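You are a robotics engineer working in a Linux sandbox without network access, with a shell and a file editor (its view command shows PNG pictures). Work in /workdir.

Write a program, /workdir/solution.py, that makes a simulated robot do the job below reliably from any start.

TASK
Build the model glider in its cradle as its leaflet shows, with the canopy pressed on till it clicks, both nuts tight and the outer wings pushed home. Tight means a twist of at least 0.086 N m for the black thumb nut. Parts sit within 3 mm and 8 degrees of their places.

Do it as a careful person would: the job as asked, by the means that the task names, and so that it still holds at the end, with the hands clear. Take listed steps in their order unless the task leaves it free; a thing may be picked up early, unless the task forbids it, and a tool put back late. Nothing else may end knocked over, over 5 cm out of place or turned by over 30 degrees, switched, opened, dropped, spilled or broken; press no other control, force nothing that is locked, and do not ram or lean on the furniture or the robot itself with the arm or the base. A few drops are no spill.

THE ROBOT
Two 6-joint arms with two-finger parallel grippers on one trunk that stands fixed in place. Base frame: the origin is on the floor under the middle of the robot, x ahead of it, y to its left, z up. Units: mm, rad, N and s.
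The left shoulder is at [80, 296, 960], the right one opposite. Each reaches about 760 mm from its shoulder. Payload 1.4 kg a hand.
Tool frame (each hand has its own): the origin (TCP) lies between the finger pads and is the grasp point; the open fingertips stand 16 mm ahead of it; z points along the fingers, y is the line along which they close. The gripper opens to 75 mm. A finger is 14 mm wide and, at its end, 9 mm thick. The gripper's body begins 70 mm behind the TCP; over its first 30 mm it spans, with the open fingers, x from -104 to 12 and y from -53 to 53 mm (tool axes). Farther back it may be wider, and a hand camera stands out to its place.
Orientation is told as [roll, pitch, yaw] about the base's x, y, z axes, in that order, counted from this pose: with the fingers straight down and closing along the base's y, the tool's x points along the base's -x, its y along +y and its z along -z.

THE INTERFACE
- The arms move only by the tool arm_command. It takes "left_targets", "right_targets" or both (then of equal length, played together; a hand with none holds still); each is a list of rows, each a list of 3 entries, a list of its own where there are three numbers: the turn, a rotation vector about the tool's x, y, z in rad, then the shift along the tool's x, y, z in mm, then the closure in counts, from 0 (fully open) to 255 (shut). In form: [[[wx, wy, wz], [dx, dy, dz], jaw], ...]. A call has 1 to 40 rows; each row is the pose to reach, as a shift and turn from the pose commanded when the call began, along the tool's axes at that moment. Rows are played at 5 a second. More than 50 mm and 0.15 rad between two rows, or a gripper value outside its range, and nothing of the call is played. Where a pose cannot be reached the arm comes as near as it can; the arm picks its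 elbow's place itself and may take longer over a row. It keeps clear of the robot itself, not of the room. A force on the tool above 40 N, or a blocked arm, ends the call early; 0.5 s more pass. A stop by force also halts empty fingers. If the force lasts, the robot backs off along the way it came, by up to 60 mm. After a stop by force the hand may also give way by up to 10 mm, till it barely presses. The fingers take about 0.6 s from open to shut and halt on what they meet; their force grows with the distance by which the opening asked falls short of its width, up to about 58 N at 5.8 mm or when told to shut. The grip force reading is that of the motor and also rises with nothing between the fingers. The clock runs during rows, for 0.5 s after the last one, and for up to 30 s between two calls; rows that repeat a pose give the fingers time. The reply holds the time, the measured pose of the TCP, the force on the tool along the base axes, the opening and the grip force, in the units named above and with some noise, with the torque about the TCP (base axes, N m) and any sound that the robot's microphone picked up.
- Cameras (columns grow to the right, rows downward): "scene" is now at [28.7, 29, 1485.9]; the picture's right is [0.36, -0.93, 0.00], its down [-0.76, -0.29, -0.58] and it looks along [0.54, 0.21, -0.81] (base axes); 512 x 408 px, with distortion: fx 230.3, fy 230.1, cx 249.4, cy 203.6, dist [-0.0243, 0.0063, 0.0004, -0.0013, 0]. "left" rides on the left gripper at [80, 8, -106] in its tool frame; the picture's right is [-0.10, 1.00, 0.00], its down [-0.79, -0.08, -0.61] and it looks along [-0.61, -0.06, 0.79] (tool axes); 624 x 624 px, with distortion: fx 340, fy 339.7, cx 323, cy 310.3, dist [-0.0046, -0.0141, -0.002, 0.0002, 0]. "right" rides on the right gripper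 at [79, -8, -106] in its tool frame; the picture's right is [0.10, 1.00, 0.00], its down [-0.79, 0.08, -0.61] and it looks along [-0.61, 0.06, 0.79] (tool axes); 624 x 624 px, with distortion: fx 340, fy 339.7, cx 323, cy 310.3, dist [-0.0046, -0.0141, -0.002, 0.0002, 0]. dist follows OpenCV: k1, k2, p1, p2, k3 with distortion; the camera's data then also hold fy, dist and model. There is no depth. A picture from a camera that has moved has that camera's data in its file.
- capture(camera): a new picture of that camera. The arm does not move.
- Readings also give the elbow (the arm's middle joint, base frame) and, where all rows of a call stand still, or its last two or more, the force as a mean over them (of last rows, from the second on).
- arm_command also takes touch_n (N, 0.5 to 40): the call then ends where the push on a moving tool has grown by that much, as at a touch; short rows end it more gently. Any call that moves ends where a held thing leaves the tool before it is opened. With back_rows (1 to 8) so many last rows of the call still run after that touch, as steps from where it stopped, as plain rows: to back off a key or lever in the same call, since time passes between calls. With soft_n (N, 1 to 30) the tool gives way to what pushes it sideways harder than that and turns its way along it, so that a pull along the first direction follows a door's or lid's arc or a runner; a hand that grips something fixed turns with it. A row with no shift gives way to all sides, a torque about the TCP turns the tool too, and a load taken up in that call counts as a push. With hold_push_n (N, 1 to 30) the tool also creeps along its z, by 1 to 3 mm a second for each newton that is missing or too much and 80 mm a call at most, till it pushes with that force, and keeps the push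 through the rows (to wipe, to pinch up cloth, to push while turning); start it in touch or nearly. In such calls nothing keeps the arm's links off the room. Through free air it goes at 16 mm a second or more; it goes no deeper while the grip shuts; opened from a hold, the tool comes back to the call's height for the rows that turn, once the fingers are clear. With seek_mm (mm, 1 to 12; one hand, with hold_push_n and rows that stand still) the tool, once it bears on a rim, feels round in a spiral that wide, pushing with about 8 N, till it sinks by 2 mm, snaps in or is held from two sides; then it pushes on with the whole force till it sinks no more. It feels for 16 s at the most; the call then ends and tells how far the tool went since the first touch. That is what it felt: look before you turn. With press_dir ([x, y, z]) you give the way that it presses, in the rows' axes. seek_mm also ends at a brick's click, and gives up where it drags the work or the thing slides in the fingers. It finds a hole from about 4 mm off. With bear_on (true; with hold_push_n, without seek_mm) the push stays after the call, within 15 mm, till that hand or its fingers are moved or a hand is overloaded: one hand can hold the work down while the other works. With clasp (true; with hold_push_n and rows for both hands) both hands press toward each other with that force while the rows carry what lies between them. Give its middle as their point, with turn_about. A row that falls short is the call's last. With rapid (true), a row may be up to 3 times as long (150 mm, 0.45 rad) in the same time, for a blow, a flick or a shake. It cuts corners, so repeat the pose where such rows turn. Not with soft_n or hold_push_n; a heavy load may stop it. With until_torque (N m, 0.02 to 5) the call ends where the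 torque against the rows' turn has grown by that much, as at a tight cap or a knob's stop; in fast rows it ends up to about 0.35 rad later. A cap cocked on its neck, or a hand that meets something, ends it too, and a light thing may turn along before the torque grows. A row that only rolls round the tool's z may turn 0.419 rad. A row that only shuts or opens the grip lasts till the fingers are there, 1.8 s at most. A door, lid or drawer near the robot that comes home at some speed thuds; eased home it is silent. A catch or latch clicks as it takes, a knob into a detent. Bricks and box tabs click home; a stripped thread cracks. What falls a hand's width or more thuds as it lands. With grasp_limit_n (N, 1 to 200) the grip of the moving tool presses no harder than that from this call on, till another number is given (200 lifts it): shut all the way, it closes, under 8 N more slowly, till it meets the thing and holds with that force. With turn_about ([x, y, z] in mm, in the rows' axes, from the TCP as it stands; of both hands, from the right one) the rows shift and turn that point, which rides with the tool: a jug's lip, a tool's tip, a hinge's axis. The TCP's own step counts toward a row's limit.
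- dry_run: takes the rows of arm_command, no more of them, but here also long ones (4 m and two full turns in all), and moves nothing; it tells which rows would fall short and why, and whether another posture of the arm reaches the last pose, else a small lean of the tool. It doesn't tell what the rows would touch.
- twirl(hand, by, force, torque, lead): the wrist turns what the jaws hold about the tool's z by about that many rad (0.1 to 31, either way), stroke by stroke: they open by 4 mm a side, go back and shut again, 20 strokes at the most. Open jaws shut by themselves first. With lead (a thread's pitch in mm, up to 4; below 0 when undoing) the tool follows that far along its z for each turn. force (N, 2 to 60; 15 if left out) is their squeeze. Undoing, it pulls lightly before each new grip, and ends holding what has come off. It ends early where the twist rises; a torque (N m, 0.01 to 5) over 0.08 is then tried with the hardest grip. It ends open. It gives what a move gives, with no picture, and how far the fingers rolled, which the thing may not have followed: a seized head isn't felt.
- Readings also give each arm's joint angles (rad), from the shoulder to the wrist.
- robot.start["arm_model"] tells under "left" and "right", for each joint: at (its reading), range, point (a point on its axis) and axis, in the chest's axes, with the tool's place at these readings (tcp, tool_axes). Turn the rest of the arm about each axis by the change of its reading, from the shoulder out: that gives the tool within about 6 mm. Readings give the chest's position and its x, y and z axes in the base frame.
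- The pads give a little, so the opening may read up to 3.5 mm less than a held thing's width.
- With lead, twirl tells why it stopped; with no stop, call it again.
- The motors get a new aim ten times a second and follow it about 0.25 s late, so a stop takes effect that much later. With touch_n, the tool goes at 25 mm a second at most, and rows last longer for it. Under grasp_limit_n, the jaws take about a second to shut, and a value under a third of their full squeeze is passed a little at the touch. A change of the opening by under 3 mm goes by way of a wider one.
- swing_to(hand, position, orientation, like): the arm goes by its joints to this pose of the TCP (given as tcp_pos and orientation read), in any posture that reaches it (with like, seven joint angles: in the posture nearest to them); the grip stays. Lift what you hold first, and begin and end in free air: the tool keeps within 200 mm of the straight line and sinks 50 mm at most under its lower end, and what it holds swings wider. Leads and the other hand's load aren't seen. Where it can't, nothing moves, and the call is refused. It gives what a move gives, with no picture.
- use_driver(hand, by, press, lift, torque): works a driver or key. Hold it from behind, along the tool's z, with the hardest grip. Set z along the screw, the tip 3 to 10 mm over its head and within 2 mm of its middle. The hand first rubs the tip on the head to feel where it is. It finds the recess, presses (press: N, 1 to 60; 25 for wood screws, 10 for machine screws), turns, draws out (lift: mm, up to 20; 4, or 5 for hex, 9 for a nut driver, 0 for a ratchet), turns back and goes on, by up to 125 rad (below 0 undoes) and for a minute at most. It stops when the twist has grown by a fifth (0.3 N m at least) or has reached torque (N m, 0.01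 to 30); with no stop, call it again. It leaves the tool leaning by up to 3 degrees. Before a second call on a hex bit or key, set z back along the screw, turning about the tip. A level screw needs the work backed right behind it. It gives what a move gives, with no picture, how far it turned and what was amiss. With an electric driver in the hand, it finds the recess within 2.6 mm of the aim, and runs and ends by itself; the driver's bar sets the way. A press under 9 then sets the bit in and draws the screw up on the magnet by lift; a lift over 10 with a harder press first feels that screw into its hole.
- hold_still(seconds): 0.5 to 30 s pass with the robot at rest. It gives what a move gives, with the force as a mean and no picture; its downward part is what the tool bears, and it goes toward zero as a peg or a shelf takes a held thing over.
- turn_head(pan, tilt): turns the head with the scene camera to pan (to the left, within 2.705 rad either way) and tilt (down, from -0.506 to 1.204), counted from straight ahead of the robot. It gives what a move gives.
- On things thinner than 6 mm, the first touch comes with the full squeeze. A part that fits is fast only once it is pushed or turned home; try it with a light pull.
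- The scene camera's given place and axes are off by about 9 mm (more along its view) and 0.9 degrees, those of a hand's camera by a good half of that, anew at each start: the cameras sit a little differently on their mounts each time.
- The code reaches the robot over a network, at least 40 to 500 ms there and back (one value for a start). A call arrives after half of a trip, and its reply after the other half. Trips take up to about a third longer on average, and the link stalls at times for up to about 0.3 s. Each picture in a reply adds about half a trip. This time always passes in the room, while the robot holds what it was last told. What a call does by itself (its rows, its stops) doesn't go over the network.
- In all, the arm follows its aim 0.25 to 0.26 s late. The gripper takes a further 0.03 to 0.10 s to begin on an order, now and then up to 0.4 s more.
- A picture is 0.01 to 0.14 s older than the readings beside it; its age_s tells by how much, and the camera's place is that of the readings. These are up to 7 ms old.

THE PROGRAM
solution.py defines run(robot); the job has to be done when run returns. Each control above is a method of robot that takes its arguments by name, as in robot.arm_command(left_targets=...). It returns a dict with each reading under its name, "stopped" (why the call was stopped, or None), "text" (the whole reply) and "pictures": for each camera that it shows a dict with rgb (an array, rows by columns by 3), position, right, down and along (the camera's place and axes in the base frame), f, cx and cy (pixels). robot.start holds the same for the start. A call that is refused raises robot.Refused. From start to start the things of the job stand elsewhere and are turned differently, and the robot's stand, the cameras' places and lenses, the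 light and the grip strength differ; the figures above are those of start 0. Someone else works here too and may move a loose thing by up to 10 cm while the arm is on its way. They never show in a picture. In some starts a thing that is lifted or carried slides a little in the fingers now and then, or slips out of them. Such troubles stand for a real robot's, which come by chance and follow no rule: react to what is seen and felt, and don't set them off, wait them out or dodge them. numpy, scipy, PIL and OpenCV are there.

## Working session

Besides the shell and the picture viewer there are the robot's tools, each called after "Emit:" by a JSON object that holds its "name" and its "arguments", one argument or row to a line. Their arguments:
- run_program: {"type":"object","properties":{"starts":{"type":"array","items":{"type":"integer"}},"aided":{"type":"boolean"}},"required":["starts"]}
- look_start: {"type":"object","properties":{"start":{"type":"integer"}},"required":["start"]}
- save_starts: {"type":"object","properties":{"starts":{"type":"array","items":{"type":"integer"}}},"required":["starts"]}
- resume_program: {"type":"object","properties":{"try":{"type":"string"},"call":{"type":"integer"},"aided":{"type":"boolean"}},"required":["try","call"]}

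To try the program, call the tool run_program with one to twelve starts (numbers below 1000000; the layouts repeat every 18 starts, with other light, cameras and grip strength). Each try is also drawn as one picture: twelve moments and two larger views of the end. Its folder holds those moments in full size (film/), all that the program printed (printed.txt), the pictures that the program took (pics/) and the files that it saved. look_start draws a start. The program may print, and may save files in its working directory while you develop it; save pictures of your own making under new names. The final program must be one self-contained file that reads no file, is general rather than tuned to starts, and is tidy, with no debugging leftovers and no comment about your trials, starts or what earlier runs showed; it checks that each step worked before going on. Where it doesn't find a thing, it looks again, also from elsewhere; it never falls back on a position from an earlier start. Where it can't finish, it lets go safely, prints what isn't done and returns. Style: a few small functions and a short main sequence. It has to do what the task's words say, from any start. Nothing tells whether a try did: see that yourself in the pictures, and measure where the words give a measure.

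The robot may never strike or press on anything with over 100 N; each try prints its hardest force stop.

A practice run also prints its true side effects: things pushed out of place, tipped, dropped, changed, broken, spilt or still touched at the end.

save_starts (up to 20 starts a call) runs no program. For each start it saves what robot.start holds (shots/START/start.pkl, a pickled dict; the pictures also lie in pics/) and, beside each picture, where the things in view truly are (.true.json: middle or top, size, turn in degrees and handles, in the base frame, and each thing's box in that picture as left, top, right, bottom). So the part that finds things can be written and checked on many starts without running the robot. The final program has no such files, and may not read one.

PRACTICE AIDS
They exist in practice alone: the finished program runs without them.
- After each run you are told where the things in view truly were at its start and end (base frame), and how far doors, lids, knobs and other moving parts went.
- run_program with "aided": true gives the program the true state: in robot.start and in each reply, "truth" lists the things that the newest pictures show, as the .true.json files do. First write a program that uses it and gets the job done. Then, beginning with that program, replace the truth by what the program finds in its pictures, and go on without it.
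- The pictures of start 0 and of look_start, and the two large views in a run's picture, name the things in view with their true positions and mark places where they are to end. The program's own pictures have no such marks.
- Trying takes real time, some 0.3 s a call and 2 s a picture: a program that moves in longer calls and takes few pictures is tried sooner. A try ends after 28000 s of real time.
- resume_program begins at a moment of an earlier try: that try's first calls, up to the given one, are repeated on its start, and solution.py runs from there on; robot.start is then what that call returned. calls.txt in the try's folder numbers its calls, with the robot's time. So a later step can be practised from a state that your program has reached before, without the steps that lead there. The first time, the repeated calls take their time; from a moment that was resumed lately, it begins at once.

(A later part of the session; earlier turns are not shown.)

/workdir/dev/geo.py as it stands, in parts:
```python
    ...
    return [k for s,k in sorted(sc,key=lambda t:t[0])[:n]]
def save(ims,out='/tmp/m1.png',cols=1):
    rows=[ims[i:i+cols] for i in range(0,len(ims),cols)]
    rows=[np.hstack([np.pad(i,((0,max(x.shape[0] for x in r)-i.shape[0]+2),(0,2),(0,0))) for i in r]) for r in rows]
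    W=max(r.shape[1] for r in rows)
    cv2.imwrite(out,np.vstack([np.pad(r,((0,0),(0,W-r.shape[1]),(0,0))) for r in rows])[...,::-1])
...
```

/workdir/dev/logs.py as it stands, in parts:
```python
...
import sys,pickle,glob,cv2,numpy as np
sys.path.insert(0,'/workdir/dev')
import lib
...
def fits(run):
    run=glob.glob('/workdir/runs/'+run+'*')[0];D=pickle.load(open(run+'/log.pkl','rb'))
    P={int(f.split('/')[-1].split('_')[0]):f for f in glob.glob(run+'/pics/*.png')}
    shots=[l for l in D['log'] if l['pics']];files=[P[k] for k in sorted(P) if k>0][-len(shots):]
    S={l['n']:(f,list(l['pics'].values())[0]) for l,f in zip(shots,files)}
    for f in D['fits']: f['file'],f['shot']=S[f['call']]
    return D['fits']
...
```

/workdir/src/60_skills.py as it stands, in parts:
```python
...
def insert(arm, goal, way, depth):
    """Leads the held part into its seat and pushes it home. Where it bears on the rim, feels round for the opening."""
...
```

```bash
cd /workdir && f(){ awk -v a=$2 -v b=$3 '$1>=a && $1<=b' runs/018_start$1/notes.txt | grep "${4:-FIT\|!!}" | cut -c1-150; echo; }; f 14 676 716; f 0 0 200 "FIT pod\|FIT fin\|!!"; f 5 49 80; f 5 213 228; f 5 373 422; f 3 0 40
```

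```text
678 FIT fin q0.23 at [359.6 77.1 761.7] [-0.0 -0.0 -106.1] moved [0.8 -1.1 1.7] [-0.0 0.0 -0.0]
678 TROUBLE fin the fin is not where it was !!
688 FIT fin q0.57 at [496.0 42.3 759.8] [-0.1 0.0 0.9] moved [0.0 0.0 0.0] [0.0 0.0 0.0]
693 FIT fin q0.74 at [358.5 77.6 759.9] [-0.0 0.1 -106.2] moved [0.0 0.0 0.0] [0.0 0.0 0.0]
696 FIT fin q0.20 at [356.3 75.8 761.6] [0.1 -0.1 -105.7] moved [-2.1 -1.9 1.6] [-0.0 -0.1 0.6]
696 TROUBLE fin the fin is not where it was !!
701 FIT fin q0.47 at [487.2 46.5 759.4] [-0.0 -0.1 -7.6] moved [0.0 0.0 0.0] [0.0 0.0 0.0]
706 FIT fin q0.57 at [495.5 42.5 760.1] [-0.1 0.1 0.8] moved [0.0 0.0 0.0] [0.0 0.0 0.0]
711 FIT fin q0.73 at [358.1 77.7 760.0] [-0.1 0.1 -106.1] moved [0.0 0.0 0.0] [0.0 0.0 0.0]
714 FIT fin q0.21 at [359.0 75.8 761.7] [0.0 -0.0 -108.5] moved [0.6 -1.7 1.7] [-0.0 -0.0 -2.4]
714 TROUBLE fin the fin is not where it was !!
716 SKIP mount fin gave up on the fin !!

30 FIT fin q0.56 at [655.7 213.4 759.9] [-0.0 0.0 -131.5] moved [0.0 0.0 0.0] [0.0 0.0 0.0]
33 FIT fin q0.57 at [659.0 200.1 759.9] [0.0 0.0 12.8] moved [0.0 0.0 0.0] [0.0 0.0 0.0]
33 FIT pod q0.62 at [472.9 201.4 739.7] [-0.1 -0.1 -179.6] moved [0.0 0.0 0.0] [0.0 0.0 0.0]
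35 FIT fin q0.49 at [649.2 200.4 759.0] [0.1 -0.1 24.3] moved [0.0 0.0 0.0] [0.0 0.0 0.0]
38 FIT fin q0.60 at [654.0 210.2 760.3] [0.1 0.1 16.6] moved [0.0 0.0 0.0] [0.0 0.0 0.0]
41 FIT fin q0.66 at [665.1 204.2 760.0] [-0.1 0.0 13.9] moved [0.0 0.0 0.0] [0.0 0.0 0.0]
49 STOPOVER pod left 1.1 [495.2 359.5 740.0 0.0 0.0 1.6] !!
51 FIT pod q0.68 at [473.6 200.4 739.3] [0.0 0.0 -179.6] moved [0.7 -0.9 -0.8] [0.0 -0.0 0.0]
60 FIT pod q0.49 at [473.6 201.6 740.6] [0.1 -0.0 -178.9] moved [0.0 1.1 0.6] [-0.0 -0.1 0.7]
60 TROUBLE pod the pod is not where it was !!
84 FIT pod q0.74 at [472.7 201.2 739.4] [0.1 -0.0 -179.4] moved [0.0 0.0 0.0] [0.0 0.0 0.0]
84 STOPOVER pod left 1.1 [495.2 359.5 740.0 0.0 0.0 1.6] !!
86 FIT pod q0.70 at [474.2 202.6 739.1] [0.1 0.1 -179.2] moved [1.4 1.3 -0.9] [0.1 -0.1 0.2]
97 FIT pod q0.61 at [473.7 202.1 740.1] [0.1 0.1 -179.5] moved [-0.5 -0.6 0.1] [0.1 -0.1 -0.3]
110 FIT pod q0.61 at [472.4 202.2 783.3] [-0.2 -0.1 -179.2] moved [0.1 -0.1 -0.2] [-0.3 -0.0 0.2]
112 FIT pod q0.52 at [499.3 360.0 781.2] [1.2 -0.8 90.6] moved [-0.2 0.5 -0.9] [0.9 1.1 0.7]
120 FIT pod q0.60 at [495.2 358.1 754.5] [0.9 1.1 90.6] moved [-0.1 -0.4 -0.2] [0.1 1.0 0.6]
140 FIT pod q0.06 at [496.4 360.4 739.9] [0.0 -0.0 90.5] moved [0.3 0.5 -0.1] [0.0 0.0 0.3]
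140 TROUBLE pod the pod is not where it was !!
191 TROUBLE pod not found: pod !!
193 SKIP shift_to_reach pod gave up on the pod !!
193 STOPOVER fin left 1.5 [645.9 281.8 759.9 -0.0 0.0 0.2] !!
196 FIT fin q0.72 at [656.9 204.0 759.9] [0.3 0.0 13.9] moved [-8.1 -0.3 -0.1] [0.3 0.1 -0.0]

49 FIT green wing q0.97 at [381.5 169.3 758.7] [-0.3 0.2 1.9] moved [0.0 0.0 0.0] [0.0 0.0 0.0]
49 STOPOVER canopy left 2.4 [552.7 269.9 740.0 0.0 0.0 1.6] !!
51 FIT canopy q0.80 at [559.7 446.3 737.5] [-0.3 0.0 -157.8] moved [-1.9 3.6 -2.5] [-0.0 0.2 -0.8]
62 FIT canopy q0.44 at [560.1 445.9 739.4] [0.1 0.1 -157.7] moved [0.4 -0.5 -0.6] [0.1 -0.1 0.1]
62 TROUBLE canopy the canopy is not where it was !!
77 FIT canopy q0.73 at [563.8 443.1 739.6] [0.1 0.0 -157.1] moved [0.0 0.0 0.0] [0.0 0.0 0.0]
77 STOPOVER canopy left 2.3 [552.7 269.9 740.0 0.0 0.0 1.6] !!
80 FIT canopy q0.83 at [560.1 444.3 737.2] [-0.4 -0.2 -158.2] moved [-3.6 1.2 -2.8] [-0.2 0.2 -1.0]

213 FIT cradle q0.85 at [410.5 72.9 742.0] [0.2 0.1 -0.7] moved [-0.4 0.8 1.4] [0.1 0.0 0.1]
213 FIT fuselage q0.85 at [415.1 72.5 771.9] [-0.0 0.1 -0.7] moved [-0.0 0.0 0.1] [-0.2 -0.0 0.1]
213 SEATED? fuselage True [-0.0 -0.2 0.1 -0.2 -0.0 0.1] !!
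216 FIT battery q0.78 at [431.2 394.8 739.8] [0.0 0.0 -77.2] moved [5.0 2.8 -0.2] [0.0 0.0 -0.3]
227 FIT battery q0.48 at [432.6 395.2 739.8] [0.0 0.0 -77.0] moved [1.4 0.4 -0.2] [0.0 0.0 0.3]
227 TROUBLE battery the battery is not where it was !!

373 FIT fuselage q0.83 at [410.0 70.8 770.9] [0.1 0.3 -1.0] moved [-2.0 -0.9 0.3] [0.8 -0.2 -0.1]
373 FIT battery q0.89 at [375.8 71.1 786.0] [1.1 -0.3 178.9] moved [0.4 -0.3 0.4] [0.1 0.4 -0.1]
373 SEATED? battery True [-0.3 0.2 0.4 -0.1 -0.4 -0.1] !!
375 FIT weight q0.57 at [351.2 135.4 740.3] [0.0 -0.0 39.7] moved [5.7 -2.2 0.3] [0.0 0.0 0.2]
386 FIT weight q0.43 at [352.2 134.7 740.7] [0.0 0.0 39.8] moved [1.0 -0.6 0.7] [-0.0 0.0 0.1]
386 TROUBLE weight the weight is not where it was !!
409 FIT weight q0.75 at [346.1 138.4 740.0] [-0.0 -0.0 -78.5] moved [0.0 0.0 0.0] [0.0 0.0 0.0]
411 FIT weight q0.55 at [350.9 136.0 740.0] [-0.0 0.0 -78.5] moved [4.8 -2.4 -0.0] [-0.0 0.0 -0.0]
421 FIT weight q0.31 at [350.9 135.8 739.7] [-0.0 0.0 -78.5] moved [0.0 -0.2 -0.3] [-0.0 0.0 -0.0]
421 TROUBLE weight the weight is not where it was !!

5 FIT cradle q0.87 at [449.8 35.9 730.6] [1.2 1.5 0.7] moved [-1.3 0.8 -11.5] [1.1 1.5 0.1]
7 FIT cradle q0.84 at [453.9 31.5 744.6] [-0.5 -0.9 -0.1] moved [1.7 -3.8 5.8] [-0.5 -0.9 -0.7]
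9 FIT cradle q0.64 at [451.6 36.1 738.9] [-0.2 -0.0 1.0] moved [-0.2 2.1 -1.1] [-0.2 -0.0 0.4]
11 FIT cradle q0.81 at [451.8 33.5 744.8] [-0.3 0.1 0.7] moved [0.1 -0.9 4.7] [-0.3 0.1 0.1]
13 FIT cradle q0.80 at [450.3 34.0 742.5] [-0.1 0.2 0.8] moved [-1.4 -0.4 2.2] [-0.1 0.2 0.2]
15 FIT cradle q0.76 at [451.5 35.2 737.9] [-0.5 -0.1 0.6] moved [-0.3 0.8 -2.0] [-0.5 -0.1 -0.0]
18 FIT cradle q0.56 at [430.7 23.0 724.3] [0.1 0.2 -3.1] moved [-21.1 -16.6 -15.9] [0.1 0.2 -3.7]
20 FIT cradle q0.72 at [451.9 18.7 722.9] [3.5 2.2 179.6] moved [-151.5 -15.6 -14.1] [3.5 2.2 179.0]
22 FIT cradle q0.22 at [616.0 223.5 738.6] [0.3 0.3 -40.0] moved [146.3 138.6 -2.0] [0.3 0.3 -40.7]
24 FIT cradle q0.15 at [568.5 288.8 734.9] [0.5 -0.2 -13.2] moved [114.5 235.6 -5.0] [0.5 -0.2 -13.9]
26 FIT cradle q0.20 at [455.5 36.3 737.6] [-0.4 -0.9 0.3] moved [3.3 1.5 -1.2] [-0.4 -0.9 -0.3]
28 FIT cradle q0.13 at [549.8 283.8 738.1] [-0.6 0.7 -170.3] moved [-53.5 235.3 -1.5] [-0.6 0.7 -170.9]
30 FIT cradle q0.26 at [575.7 315.1 729.5] [1.2 -1.8 164.2] moved [-25.7 299.7 -9.1] [1.2 -1.8 163.6]
32 FIT cradle q0.32 at [571.4 217.9 734.5] [0.0 -1.0 -15.5] moved [116.3 162.1 -4.2] [0.0 -1.0 -16.1]
34 FIT cradle q0.13 at [251.0 363.0 739.5] [-1.0 0.7 15.5] moved [-203.3 348.5 -1.7] [-1.0 0.7 14.9]
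36 FIT cradle q0.17 at [637.2 133.9 743.3] [0.4 0.5 -47.9] moved [160.3 41.5 2.5] [0.4 0.5 -48.6]
38 FIT cradle q0.28 at [677.4 290.4 743.7] [1.5 4.7 174.1] moved [73.8 264.2 4.7] [1.5 4.7 173.5]
40 FIT cradle q0.18 at [450.1 36.9 741.1] [0.6 -0.0 0.7] moved [-1.7 2.1 1.1] [0.6 -0.0 0.1]
40 END t=133 cpu=36 !!
```

```bash
cd /workdir && cat > dev/fits.py <<'E'
"""fits.py size RUN:AT[-AT][:name] ... : overlays of the fits made in runs; size<0 shows whole pictures"""
import sys,pickle,glob,cv2,numpy as np
sys.path.insert(0,'/workdir/dev')
from geo import save
import logs
size=int(sys.argv[1]);whole=size<0;size=abs(size);ims=[];C={}
for spec in sys.argv[2:]:
    run,at,name=(spec+':').split(':')[:3];a,b=(at.split('-')*2)[:2]
    run=run.replace('_','_start')
    if run not in C: C[run]=logs.fits(run)
    for f in C[run]:
        if int(a)<=f['at']<=int(b) and name in f['name']:
            im=cv2.imread(f['file'])[...,::-1];uv=f['uv'] if len(f['uv']) else np.array([[0,0],[623,623.]])
            c=(uv.min(0)+uv.max(0))/2;s=size/(np.ptp(uv,axis=0).max()+40)
            if whole: c,s=np.array([312,312]),size/624
            M=np.array([[-s,0,size/2+s*c[0]],[0,-s,size/2+s*c[1]]])
            im=cv2.warpAffine(im,M,(size,size),flags=cv2.INTER_CUBIC if s>1 else cv2.INTER_AREA)
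            for u in np.rint(uv@M[:,:2].T+M[:,2]).astype(int).clip(1,size-1): im[u[1],u[0]]=(255,0,255);im[u[1]-1,u[0]]=(255,255,255)
            cv2.putText(im,'%s %d %s %.2f'%(run.split('start')[1],f['at'],f['name'],f['q']),(3,14),0,.5,(255,255,0));ims.append(im)
save(ims[:20],'/tmp/m1.png',min(len(ims),1600//size))
E
sed -i "s#run=glob.glob('/workdir/runs/'+run+'\*')\[0\]#run='/workdir/runs/'+run#" dev/logs.py
python3 dev/fits.py 310 018_14:688-693 018_0:51-60:pod 018_0:112-140:pod 018_0:33:fin 018_0:41:fin 018_5:51-62 018_5:216-227 018_5:411-421 018_3:18-22
```

```text
(no output)
```

View /tmp/m1.png

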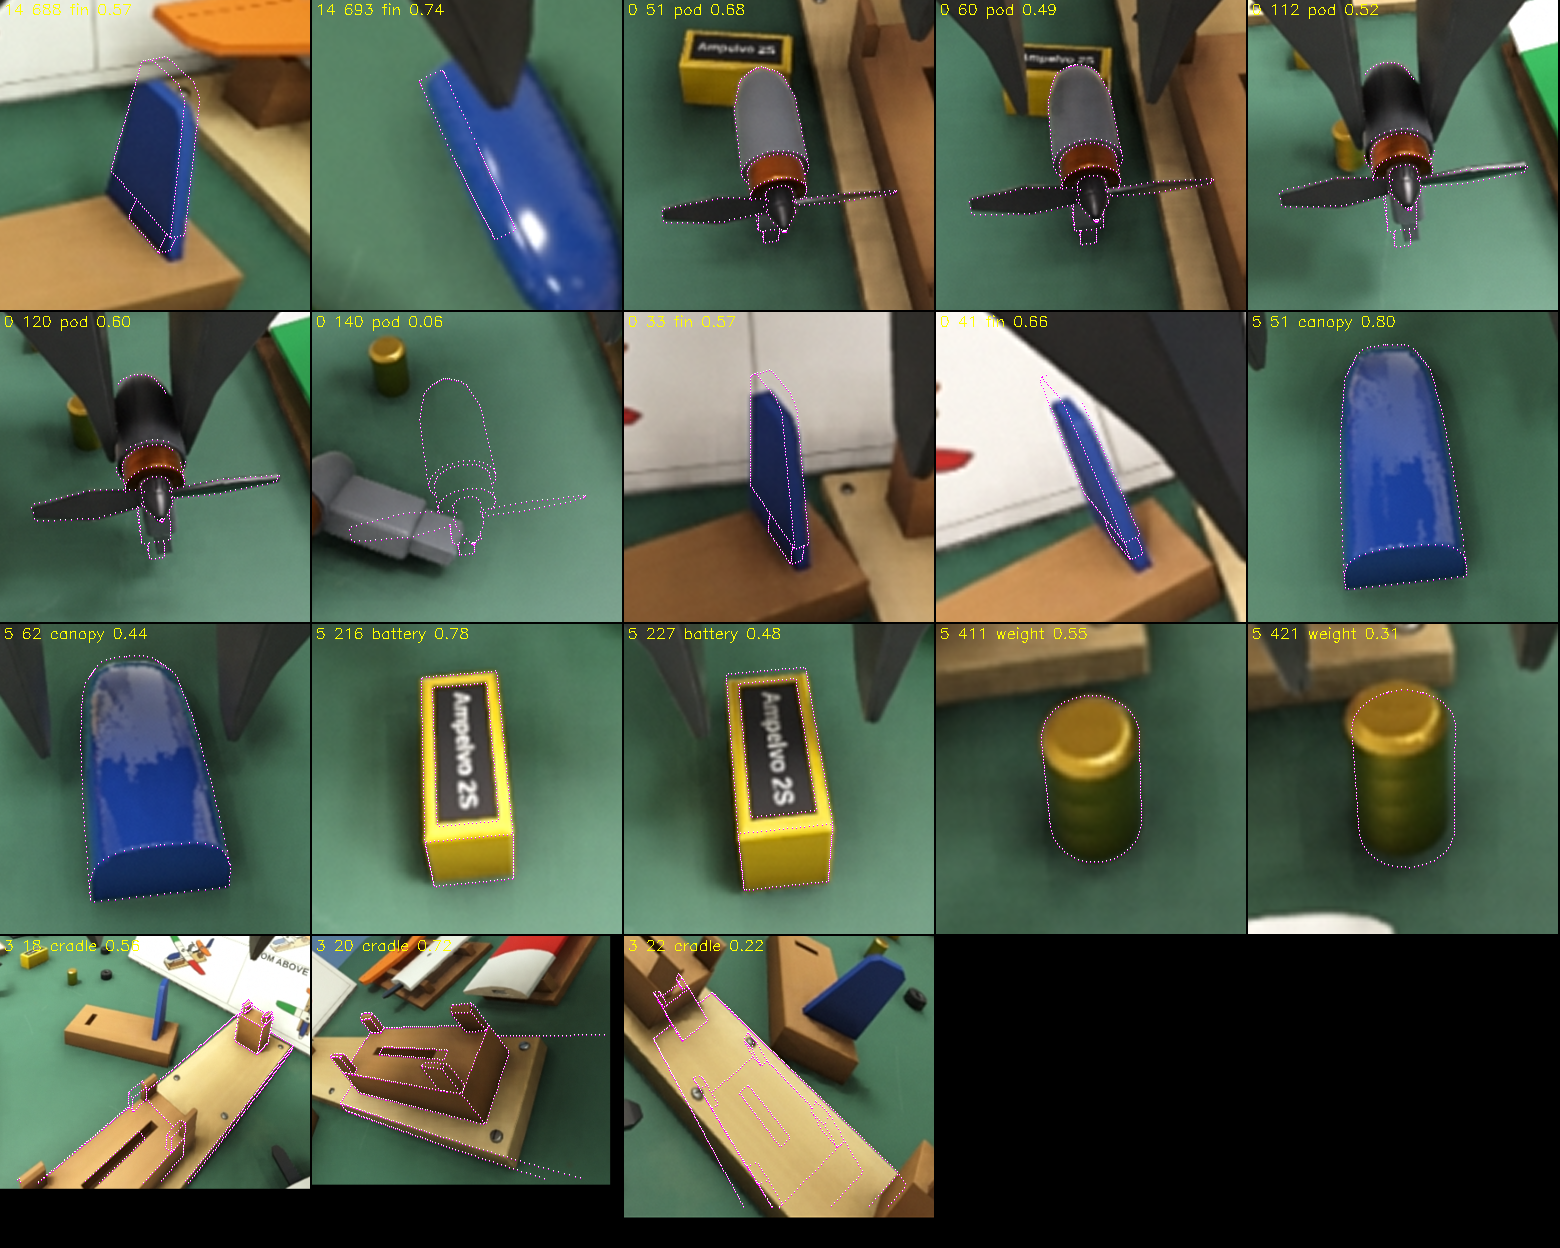

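```bash
cd /workdir && f(){ awk -v a=$2 -v b=$3 '$1>=a && $1<=b' runs/018_start$1/notes.txt | sed 's/ T \[[^]]*\]//; s/ dj \[[^]]*\]//' | grep "${4:-.}" | cut -c1-140; echo; }; f 5 505 540 "FIT\|adv\|shove\|wig\|open\|!!\|PLAN"; f 5 562 576 "FIT\|adv\|shove\|wig\|open\|!!\|PLAN"; f 14 298 313 "FIT\|adv\|shove\|wig\|open\|!!\|PLAN"; f 14 529 549
```

```text
508 FIT tailplane q0.74 at [591.6 71.9 826.8] [-1.3 0.5 -1.2] moved [0.1 0.0 0.1] [0.0 0.1 0.2]
508 FIT fuselage q0.50 at [411.8 77.1 768.4] [-1.2 0.4 -1.5] moved [1.3 1.7 1.5] [0.1 0.3 0.0]
516 adv 17.4 l z825.7 err [-0.6 0.1 17.4] rot [0.0 -0.1 -0.2] lag [1.3 0.5 3.6] F [2 -1 0] w30.2
517 adv 18.8 l z827.1 err [-0.6 0.0 18.8] rot [-0.1 -0.1 -0.2] lag [1.4 0.9 0.0] F [-5 1 -1] w30.2
518 adv 19.1 l z827.3 err [0.6 0.6 19.1] rot [-0.1 -0.2 -0.2] lag [0.3 0.8 -2.4] F [0 0 1] w30.2
519 adv 17.2 l z825.5 err [-0.1 1.0 17.2] rot [0.2 -0.0 0.3] lag [-0.1 0.3 -2.7] F [-1 -0 0] w30.2
520 adv 15.6 l z823.8 err [0.3 0.6 15.6] rot [0.1 0.1 0.2] lag [-0.9 0.2 -3.2] F [0 0 -0] w30.2
521 adv 12.4 l z820.6 err [-0.3 0.8 12.4] rot [0.1 0.3 -0.2] lag [-1.1 -0.2 -2.1] F [-2 1 -1] w30.2
522 adv 10.2 l z818.5 err [0.0 -1.7 10.3] rot [-0.4 -0.0 -0.4] lag [-1.7 1.8 -2.2] F [-3 1 1] w30.2
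523 adv 9.6 l z817.8 err [0.6 -0.1 9.6] rot [-0.4 -0.1 -0.1] lag [-2.8 2.2 -3.8] F [2 -1 0] w30.2
524 adv 8.8 l z817.0 err [-0.1 0.2 8.8] rot [-0.2 0.1 0.1] lag [-3.2 2.4 -5.2] F [-1 1 2] w30.2
525 adv 7.1 l z815.3 err [0.5 -0.3 7.1] rot [-0.2 -0.2 0.0] lag [-4.3 3.0 -5.7] F [4 -1 2] w30.2
526 shove 4.4 l z812.7 err [3.1 -1.4 4.4] rot [-0.5 -0.7 -0.0] lag [-2.7 0.8 -7.5] F [-4 1 1] w30.4
527 shove 1.5 l z809.8 err [4.4 -2.8 1.5] rot [-0.8 -0.9 -0.1] lag [-1.4 1.2 -7.2] F [2 -0 2] w30.4
528 shove 1.4 l z809.6 err [7.2 -3.6 1.4] rot [-1.0 -1.7 -0.1] lag [-3.0 0.6 -10.0] F [1 -0 4] w30.4
530 open l z810.1  lag [0.5 0.2 -0.4] F [-0 -0 -1] w41.3
540 FIT fuselage q0.45 at [410.0 75.0 768.0] [-1.4 0.5 -1.1] moved [-1.7 -1.6 -0.5] [-0.2 0.1 0.3]
540 FIT tailplane q0.31 at [592.9 72.1 801.6] [-1.6 0.5 -0.1] moved [0.4 0.0 3.6] [-0.2 0.0 1.0]
540 SEATED? tailplane False [-0.0 -0.0 0.0 0.0 -0.0 -0.0] !!
540 PLAN wing centre left 2.7 [0 45 18 -20 -20 -88]

564 FIT wing centre q0.85 at [437.7 74.0 848.6] [-0.9 1.0 -1.3] moved [-0.1 -0.3 -0.2] [-0.0 0.1 -0.0]
564 FIT fuselage q0.58 at [408.3 75.0 771.0] [0.3 0.4 -1.4] moved [-0.0 0.1 0.6] [1.1 -0.1 -0.2]
569 adv 19.4 l z854.3 err [-0.1 0.3 19.4] rot [0.4 0.0 0.0] lag [-0.2 -0.6 -1.1] F [-2 1 -1] w54.7
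570 adv 18.5 l z853.3 err [0.2 0.0 18.5] rot [0.2 -0.2 0.0] lag [-0.9 -0.5 -2.3] F [1 -1 1] w54.7
571 adv 17.2 l z852.0 err [-0.3 0.1 17.2] rot [0.3 -0.1 0.1] lag [-1.0 -0.5 -3.0] F [-1 0 -0] w54.7
572 adv 16.2 l z851.1 err [0.4 -0.3 16.2] rot [-0.2 -0.1 0.1] lag [-1.9 -0.0 -4.1] F [1 0 2] w54.7
573 adv 13.3 l z848.2 err [-0.2 0.3 13.3] rot [-0.1 0.2 0.2] lag [-2.1 -0.3 -3.3] F [3 -0 0] w54.4
574 adv 11.6 l z846.5 err [-0.8 -0.5 11.6] rot [-0.0 0.2 -0.4] lag [-1.8 0.3 -3.7] F [-2 0 0] w54.4
575 TROUBLE wing centre the left arm was stopped: stopped in row 4 (left hand): the held thing left the tool; the commanded pose is now the 
576 SKIP mount wing centre the left arm was stopped: stopped in row 1 (left hand): the held thing left the tool; the commanded pose is now t
576 END t=830 cpu=156 !!

306 adv 18.7 r z848.1 err [1.2 -0.2 18.7] rot [0.1 -0.2 -0.0] lag [-1.1 1.5 1.3] F [2 2 0] w54.8
307 adv 17.8 r z847.2 err [0.2 0.6 17.8] rot [0.1 -0.2 0.0] lag [-1.4 1.0 0.1] F [1 0 1] w54.8
308 adv 17.2 r z846.6 err [-0.1 0.9 17.2] rot [0.3 -0.1 0.1] lag [-1.4 0.1 -1.3] F [0 1 -0] w54.8
309 adv 17.2 r z846.6 err [0.1 0.1 17.2] rot [0.2 -0.1 0.0] lag [-1.5 0.1 -3.3] F [2 1 2] w54.8
310 adv 17.1 r z846.5 err [-0.4 1.2 17.0] rot [-0.1 0.1 0.2] lag [-1.2 -1.0 -5.1] F [2 0 1] w54.8
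311 adv 16.6 r z846.1 err [0.0 0.5 16.6] rot [-0.0 0.1 0.1] lag [-1.3 -1.4 -6.7] F [0 0 3] w54.8
312 wiggle r z846.2 err [0.0 0.6 16.8] rot [0.1 -0.2 -0.1] lag [-1.3 -1.5 -6.9] F [0 1 2] w54.8
313 wiggle r z846.1 err [0.3 0.4 16.7] rot [0.2 -0.2 -0.2] lag [-1.6 -1.3 -6.8] F [0 -0 2] w54.8
313 MISSED wing centre 16.7 !!

529 FIT fuselage q0.75 at [370.0 -61.8 769.9] [-0.4 0.2 0.5] moved [0.0 -0.4 0.5] [-0.9 0.1 0.3]
529 FIT wing nut q0.83 at [389.8 -61.4 824.9] [-0.5 0.2 0.5] moved [0.4 -0.2 -0.6] [-0.1 0.1 -0.0]
529 SEATED? wing nut True [0.4 -0.2 -0.6 -0.1 0.1 -0.0] !!
529 STATE wing nut t=871 cpu=140
529 PLAN tail nut right 1.9 [4 -4 19 41 -17 129]
531 FIT tail nut q0.84 at [555.9 95.5 739.8] [0.0 -0.0 -106.1] moved [6.5 -0.9 -0.2] [0.0 -0.1 0.3]
533 glide r z802.6 err [-0.4 -0.8 -0.7] rot [-0.1 0.2 -0.1] lag [2.2 0.6 -2.0] F [2 2 -0] w29.5
534 glide r z788.6 err [-2.1 1.9 -1.5] rot [-0.2 0.2 -0.0] lag [4.3 -1.4 -0.5] F [-5 -4 0] w29.5
535 glide r z779.2 err [0.8 -0.0 2.3] rot [-0.1 -0.1 -0.0] lag [3.4 -1.4 -2.9] F [-2 -2 -0] w29.5
536  s r z776.6 err [1.4 0.7 -0.3] rot [-0.0 -0.2 -0.0] lag [2.0 -2.2 -2.7] F [-0 -0 1] w29.5
537  s r z772.4 err [0.4 0.1 -4.5] rot [-0.1 -0.1 -0.1] lag [1.6 -2.3 1.8] F [1 1 0] w29.5
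538  s r z774.1 err [-0.3 -1.1 -2.8] rot [0.0 0.2 -0.0] lag [1.7 -1.3 4.6] F [2 2 -1] w29.5
539  s r z775.9 err [-1.4 -0.1 -0.9] rot [-0.0 0.0 0.1] lag [3.1 -1.2 5.5] F [-2 -2 0] w29.5
540  s r z778.8 err [0.9 -0.6 1.9] rot [0.1 -0.0 -0.0] lag [2.2 -0.6 3.6] F [-1 -1 -1] w29.5
541  s r z779.6 err [-0.6 0.7 2.8] rot [-0.1 -0.0 0.0] lag [2.8 -1.4 0.8] F [-5 -5 0] w29.5
541 settled r z779.6 err [-0.6 0.7 2.8] rot [-0.1 -0.0 0.0] lag [2.8 -1.4 0.8] F [-5 -5 0] w29.5
542 FIT tail nut q0.69 at [556.7 95.5 739.3] [0.1 -0.0 -106.2] moved [0.7 -0.1 -0.7] [0.0 -0.1 -0.1]
544 glide r z779.6 err [0.5 1.6 4.3] rot [0.2 -0.2 0.1] lag [1.0 -2.9 -5.0] F [-3 -3 1] w25.6
545 glide r z768.4 err [-1.6 0.5 -1.3] rot [0.0 -0.2 0.1] lag [2.4 -3.6 -3.7] F [-3 -3 1] w25.6
546 glide r z763.9 err [1.3 -0.3 -0.1] rot [-0.1 0.1 0.1] lag [1.1 -3.4 -3.7] F [1 1 0] w25.6
547 glide r z761.3 err [4.6 2.7 3.0] rot [0.7 -1.1 -0.1] lag [-3.4 -6.0 -7.0] F [2 3 0] w25.6
548  s r z760.9 err [3.2 1.5 2.6] rot [0.4 -0.8 -0.1] lag [-6.7 -7.5 -9.6] F [-2 -1 1] w25.6
549  s r z760.5 err [1.1 0.2 2.2] rot [0.1 -0.3 0.0] lag [-7.8 -7.8 -11.8] F [-2 -1 3] w25.6
549 TROUBLE tail nut the right arm is held up !!
```

```bash
cd /workdir && python3 dev/fits.py -520 018_5:498-540:fusel 018_5:564:fusel 018_12:218-240:cradle 018_14:837:fusel; awk '$1>=190 && $1<=235' runs/018_start12/notes.txt | sed 's/ T \[[^]]*\]//; s/ dj \[[^]]*\]//' | grep "FIT\|adv\|shove\|!!" | cut -c1-140
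```

```text
192 FIT fuselage q0.68 at [567.4 -350.7 796.7] [0.1 -0.1 1.5] moved [-0.4 -0.2 0.8] [0.6 0.3 -0.1]
194 FIT fuselage q0.43 at [465.1 -60.0 820.1] [0.5 -3.9 1.0] moved [-0.8 0.6 1.0] [0.0 -4.2 0.8]
194 FIT fuselage q0.60 at [462.2 -60.2 817.8] [0.2 3.0 0.8] moved [-0.2 0.3 -8.4] [-0.2 2.8 0.7]
194 FIT cradle q0.87 at [461.3 -62.8 740.0] [0.0 -0.0 -0.4] moved [-0.0 -0.1 -0.0] [0.0 -0.0 -0.1]
203 FIT fuselage q0.60 at [465.7 -62.4 795.9] [0.2 -0.2 -0.5] moved [0.0 0.0 -0.0] [-0.0 -0.0 0.0]
203 FIT cradle q0.56 at [461.3 -61.8 739.6] [0.0 0.0 -0.3] moved [0.0 1.1 -0.4] [0.0 0.0 0.1]
212 adv 12.2 r z816.5 err [-0.2 -0.0 12.2] rot [-0.1 0.0 -0.0] lag [1.7 1.8 0.9] F [-0 0 -1] w34.8
213 adv 12.3 r z816.6 err [0.6 0.1 12.3] rot [0.0 -0.2 -0.0] lag [1.1 1.6 -1.2] F [1 0 -0] w34.8
214 adv 10.3 r z814.6 err [0.5 -0.9 10.3] rot [0.1 -0.2 -0.1] lag [0.5 2.4 -1.2] F [2 2 -1] w34.8
215 adv 7.6 r z811.9 err [-0.5 1.1 7.6] rot [0.2 0.1 0.4] lag [0.9 1.4 -0.5] F [-3 -3 -0] w34.8
216 adv 5.3 r z809.7 err [-0.2 -0.0 5.3] rot [-0.1 0.2 0.1] lag [1.1 1.4 -0.4] F [-1 -2 0] w34.8
217 adv 3.1 r z807.4 err [-0.3 -0.5 3.1] rot [0.0 -0.1 0.0] lag [1.3 1.9 -0.1] F [0 0 -0] w34.8
218 shove 1.7 r z806.0 err [-0.4 -0.6 1.7] rot [0.0 -0.1 0.0] lag [0.1 0.1 -8.6] F [0 1 3] w34.8
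218 MISSED fuselage 1.7 !!
234 FIT fuselage q0.65 at [467.8 -61.3 824.9] [0.6 -0.9 -0.4] moved [0.3 0.1 -0.1] [0.3 -0.2 -0.0]
234 FIT cradle q0.00 at [461.3 -61.8 739.6] [0.0 0.0 -0.3] moved [0.0 0.0 0.0] [0.0 0.0 0.0]
234 TROUBLE fuselage the cradle is not where it was !!
```

View /tmp/m1.png

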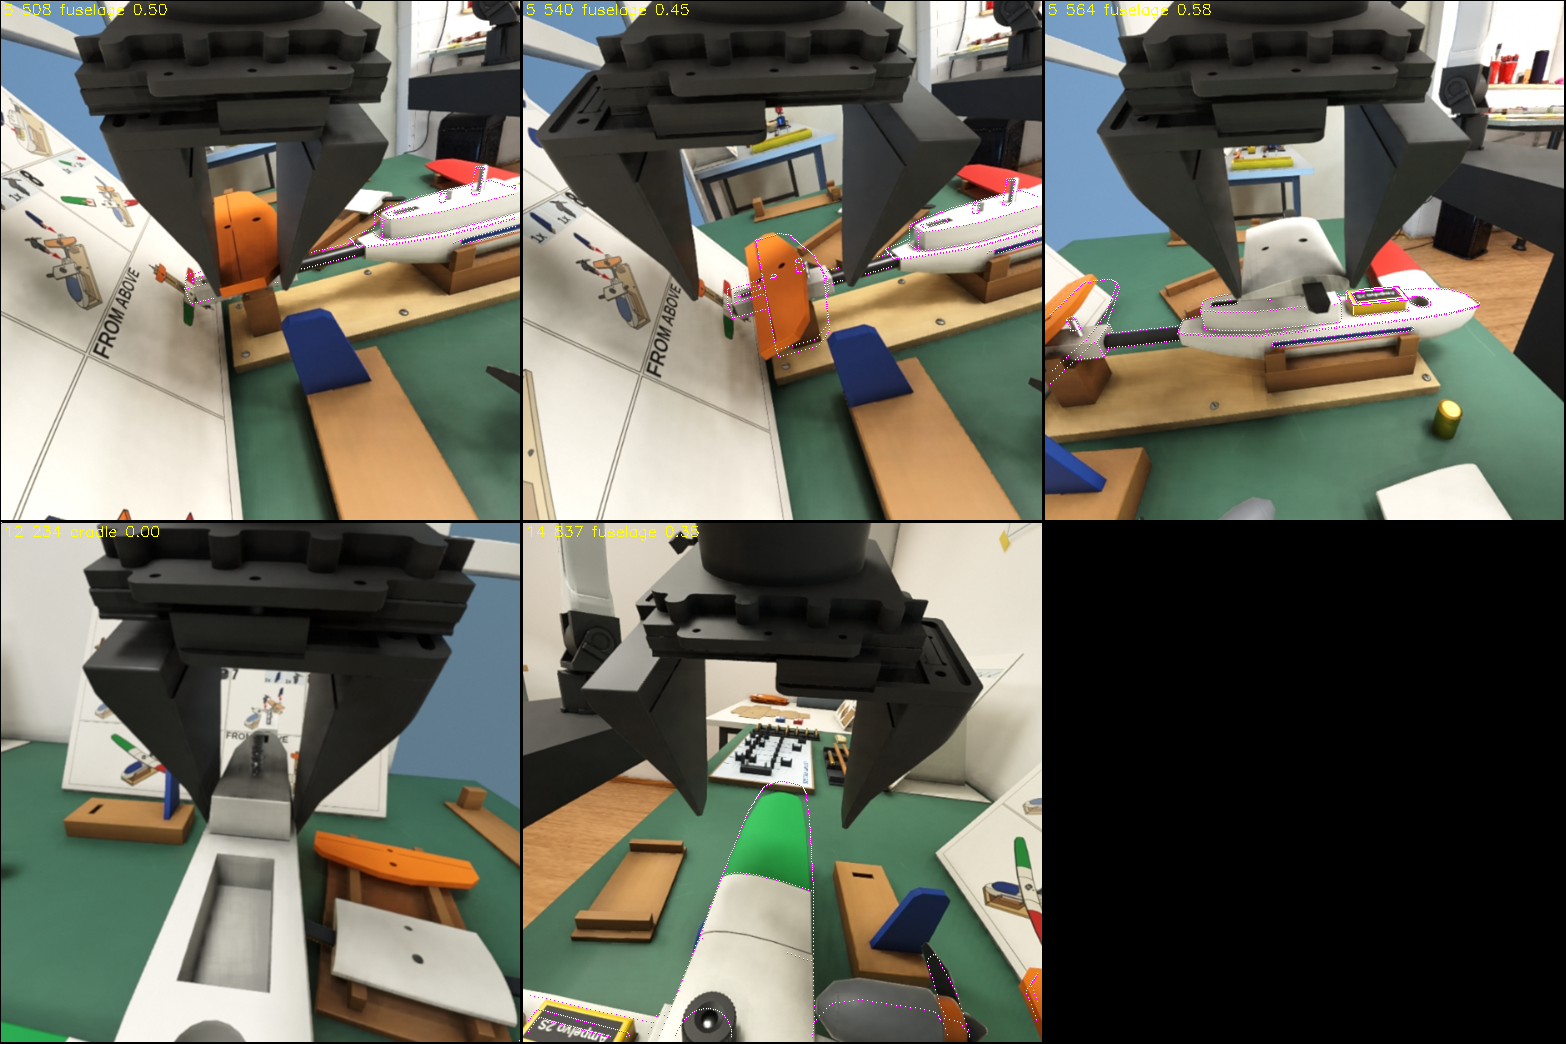

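```bash
cd /workdir && wc -l src/*.py dev/*.py
```

```text
    16 src/00_head.py
   149 src/10_geometry.py
   166 src/20_models.py
   218 src/30_vision.py
   186 src/40_arm.py
    79 src/45_parts.py
   159 src/50_bench.py
   104 src/55_plan.py
   236 src/60_skills.py
    66 src/70_main.py
    53 dev/ba.py
    33 dev/base0.py
    77 dev/base1.py
    12 dev/build.py
    23 dev/cal14.py
    24 dev/data.py
     8 dev/ed.py
    32 dev/errfit.py
    20 dev/fits.py
    38 dev/geo.py
    60 dev/harness.py
    38 dev/kin.py
    11 dev/kin0.py
    20 dev/lib.py
    23 dev/logs.py
    39 dev/mock.py
   166 dev/models_before3.py
    70 dev/models_fit.py
   166 dev/models_fit2.py
    70 dev/models_src.py
    15 dev/mont.py
    17 dev/off.py
    15 dev/ov.py
    27 dev/p1.py
    20 dev/plot.py
   100 dev/refine.py
   125 dev/refine2.py
    41 dev/sfm.py
    75 dev/shapes.py
   116 dev/survey.py
    18 dev/truth.py
    25 dev/x1.py
    22 dev/x2.py
    58 dev/x3.py
    46 dev/x4.py
    18 dev/x5.py
     9 dev/x_survey.py
  3109 total
```

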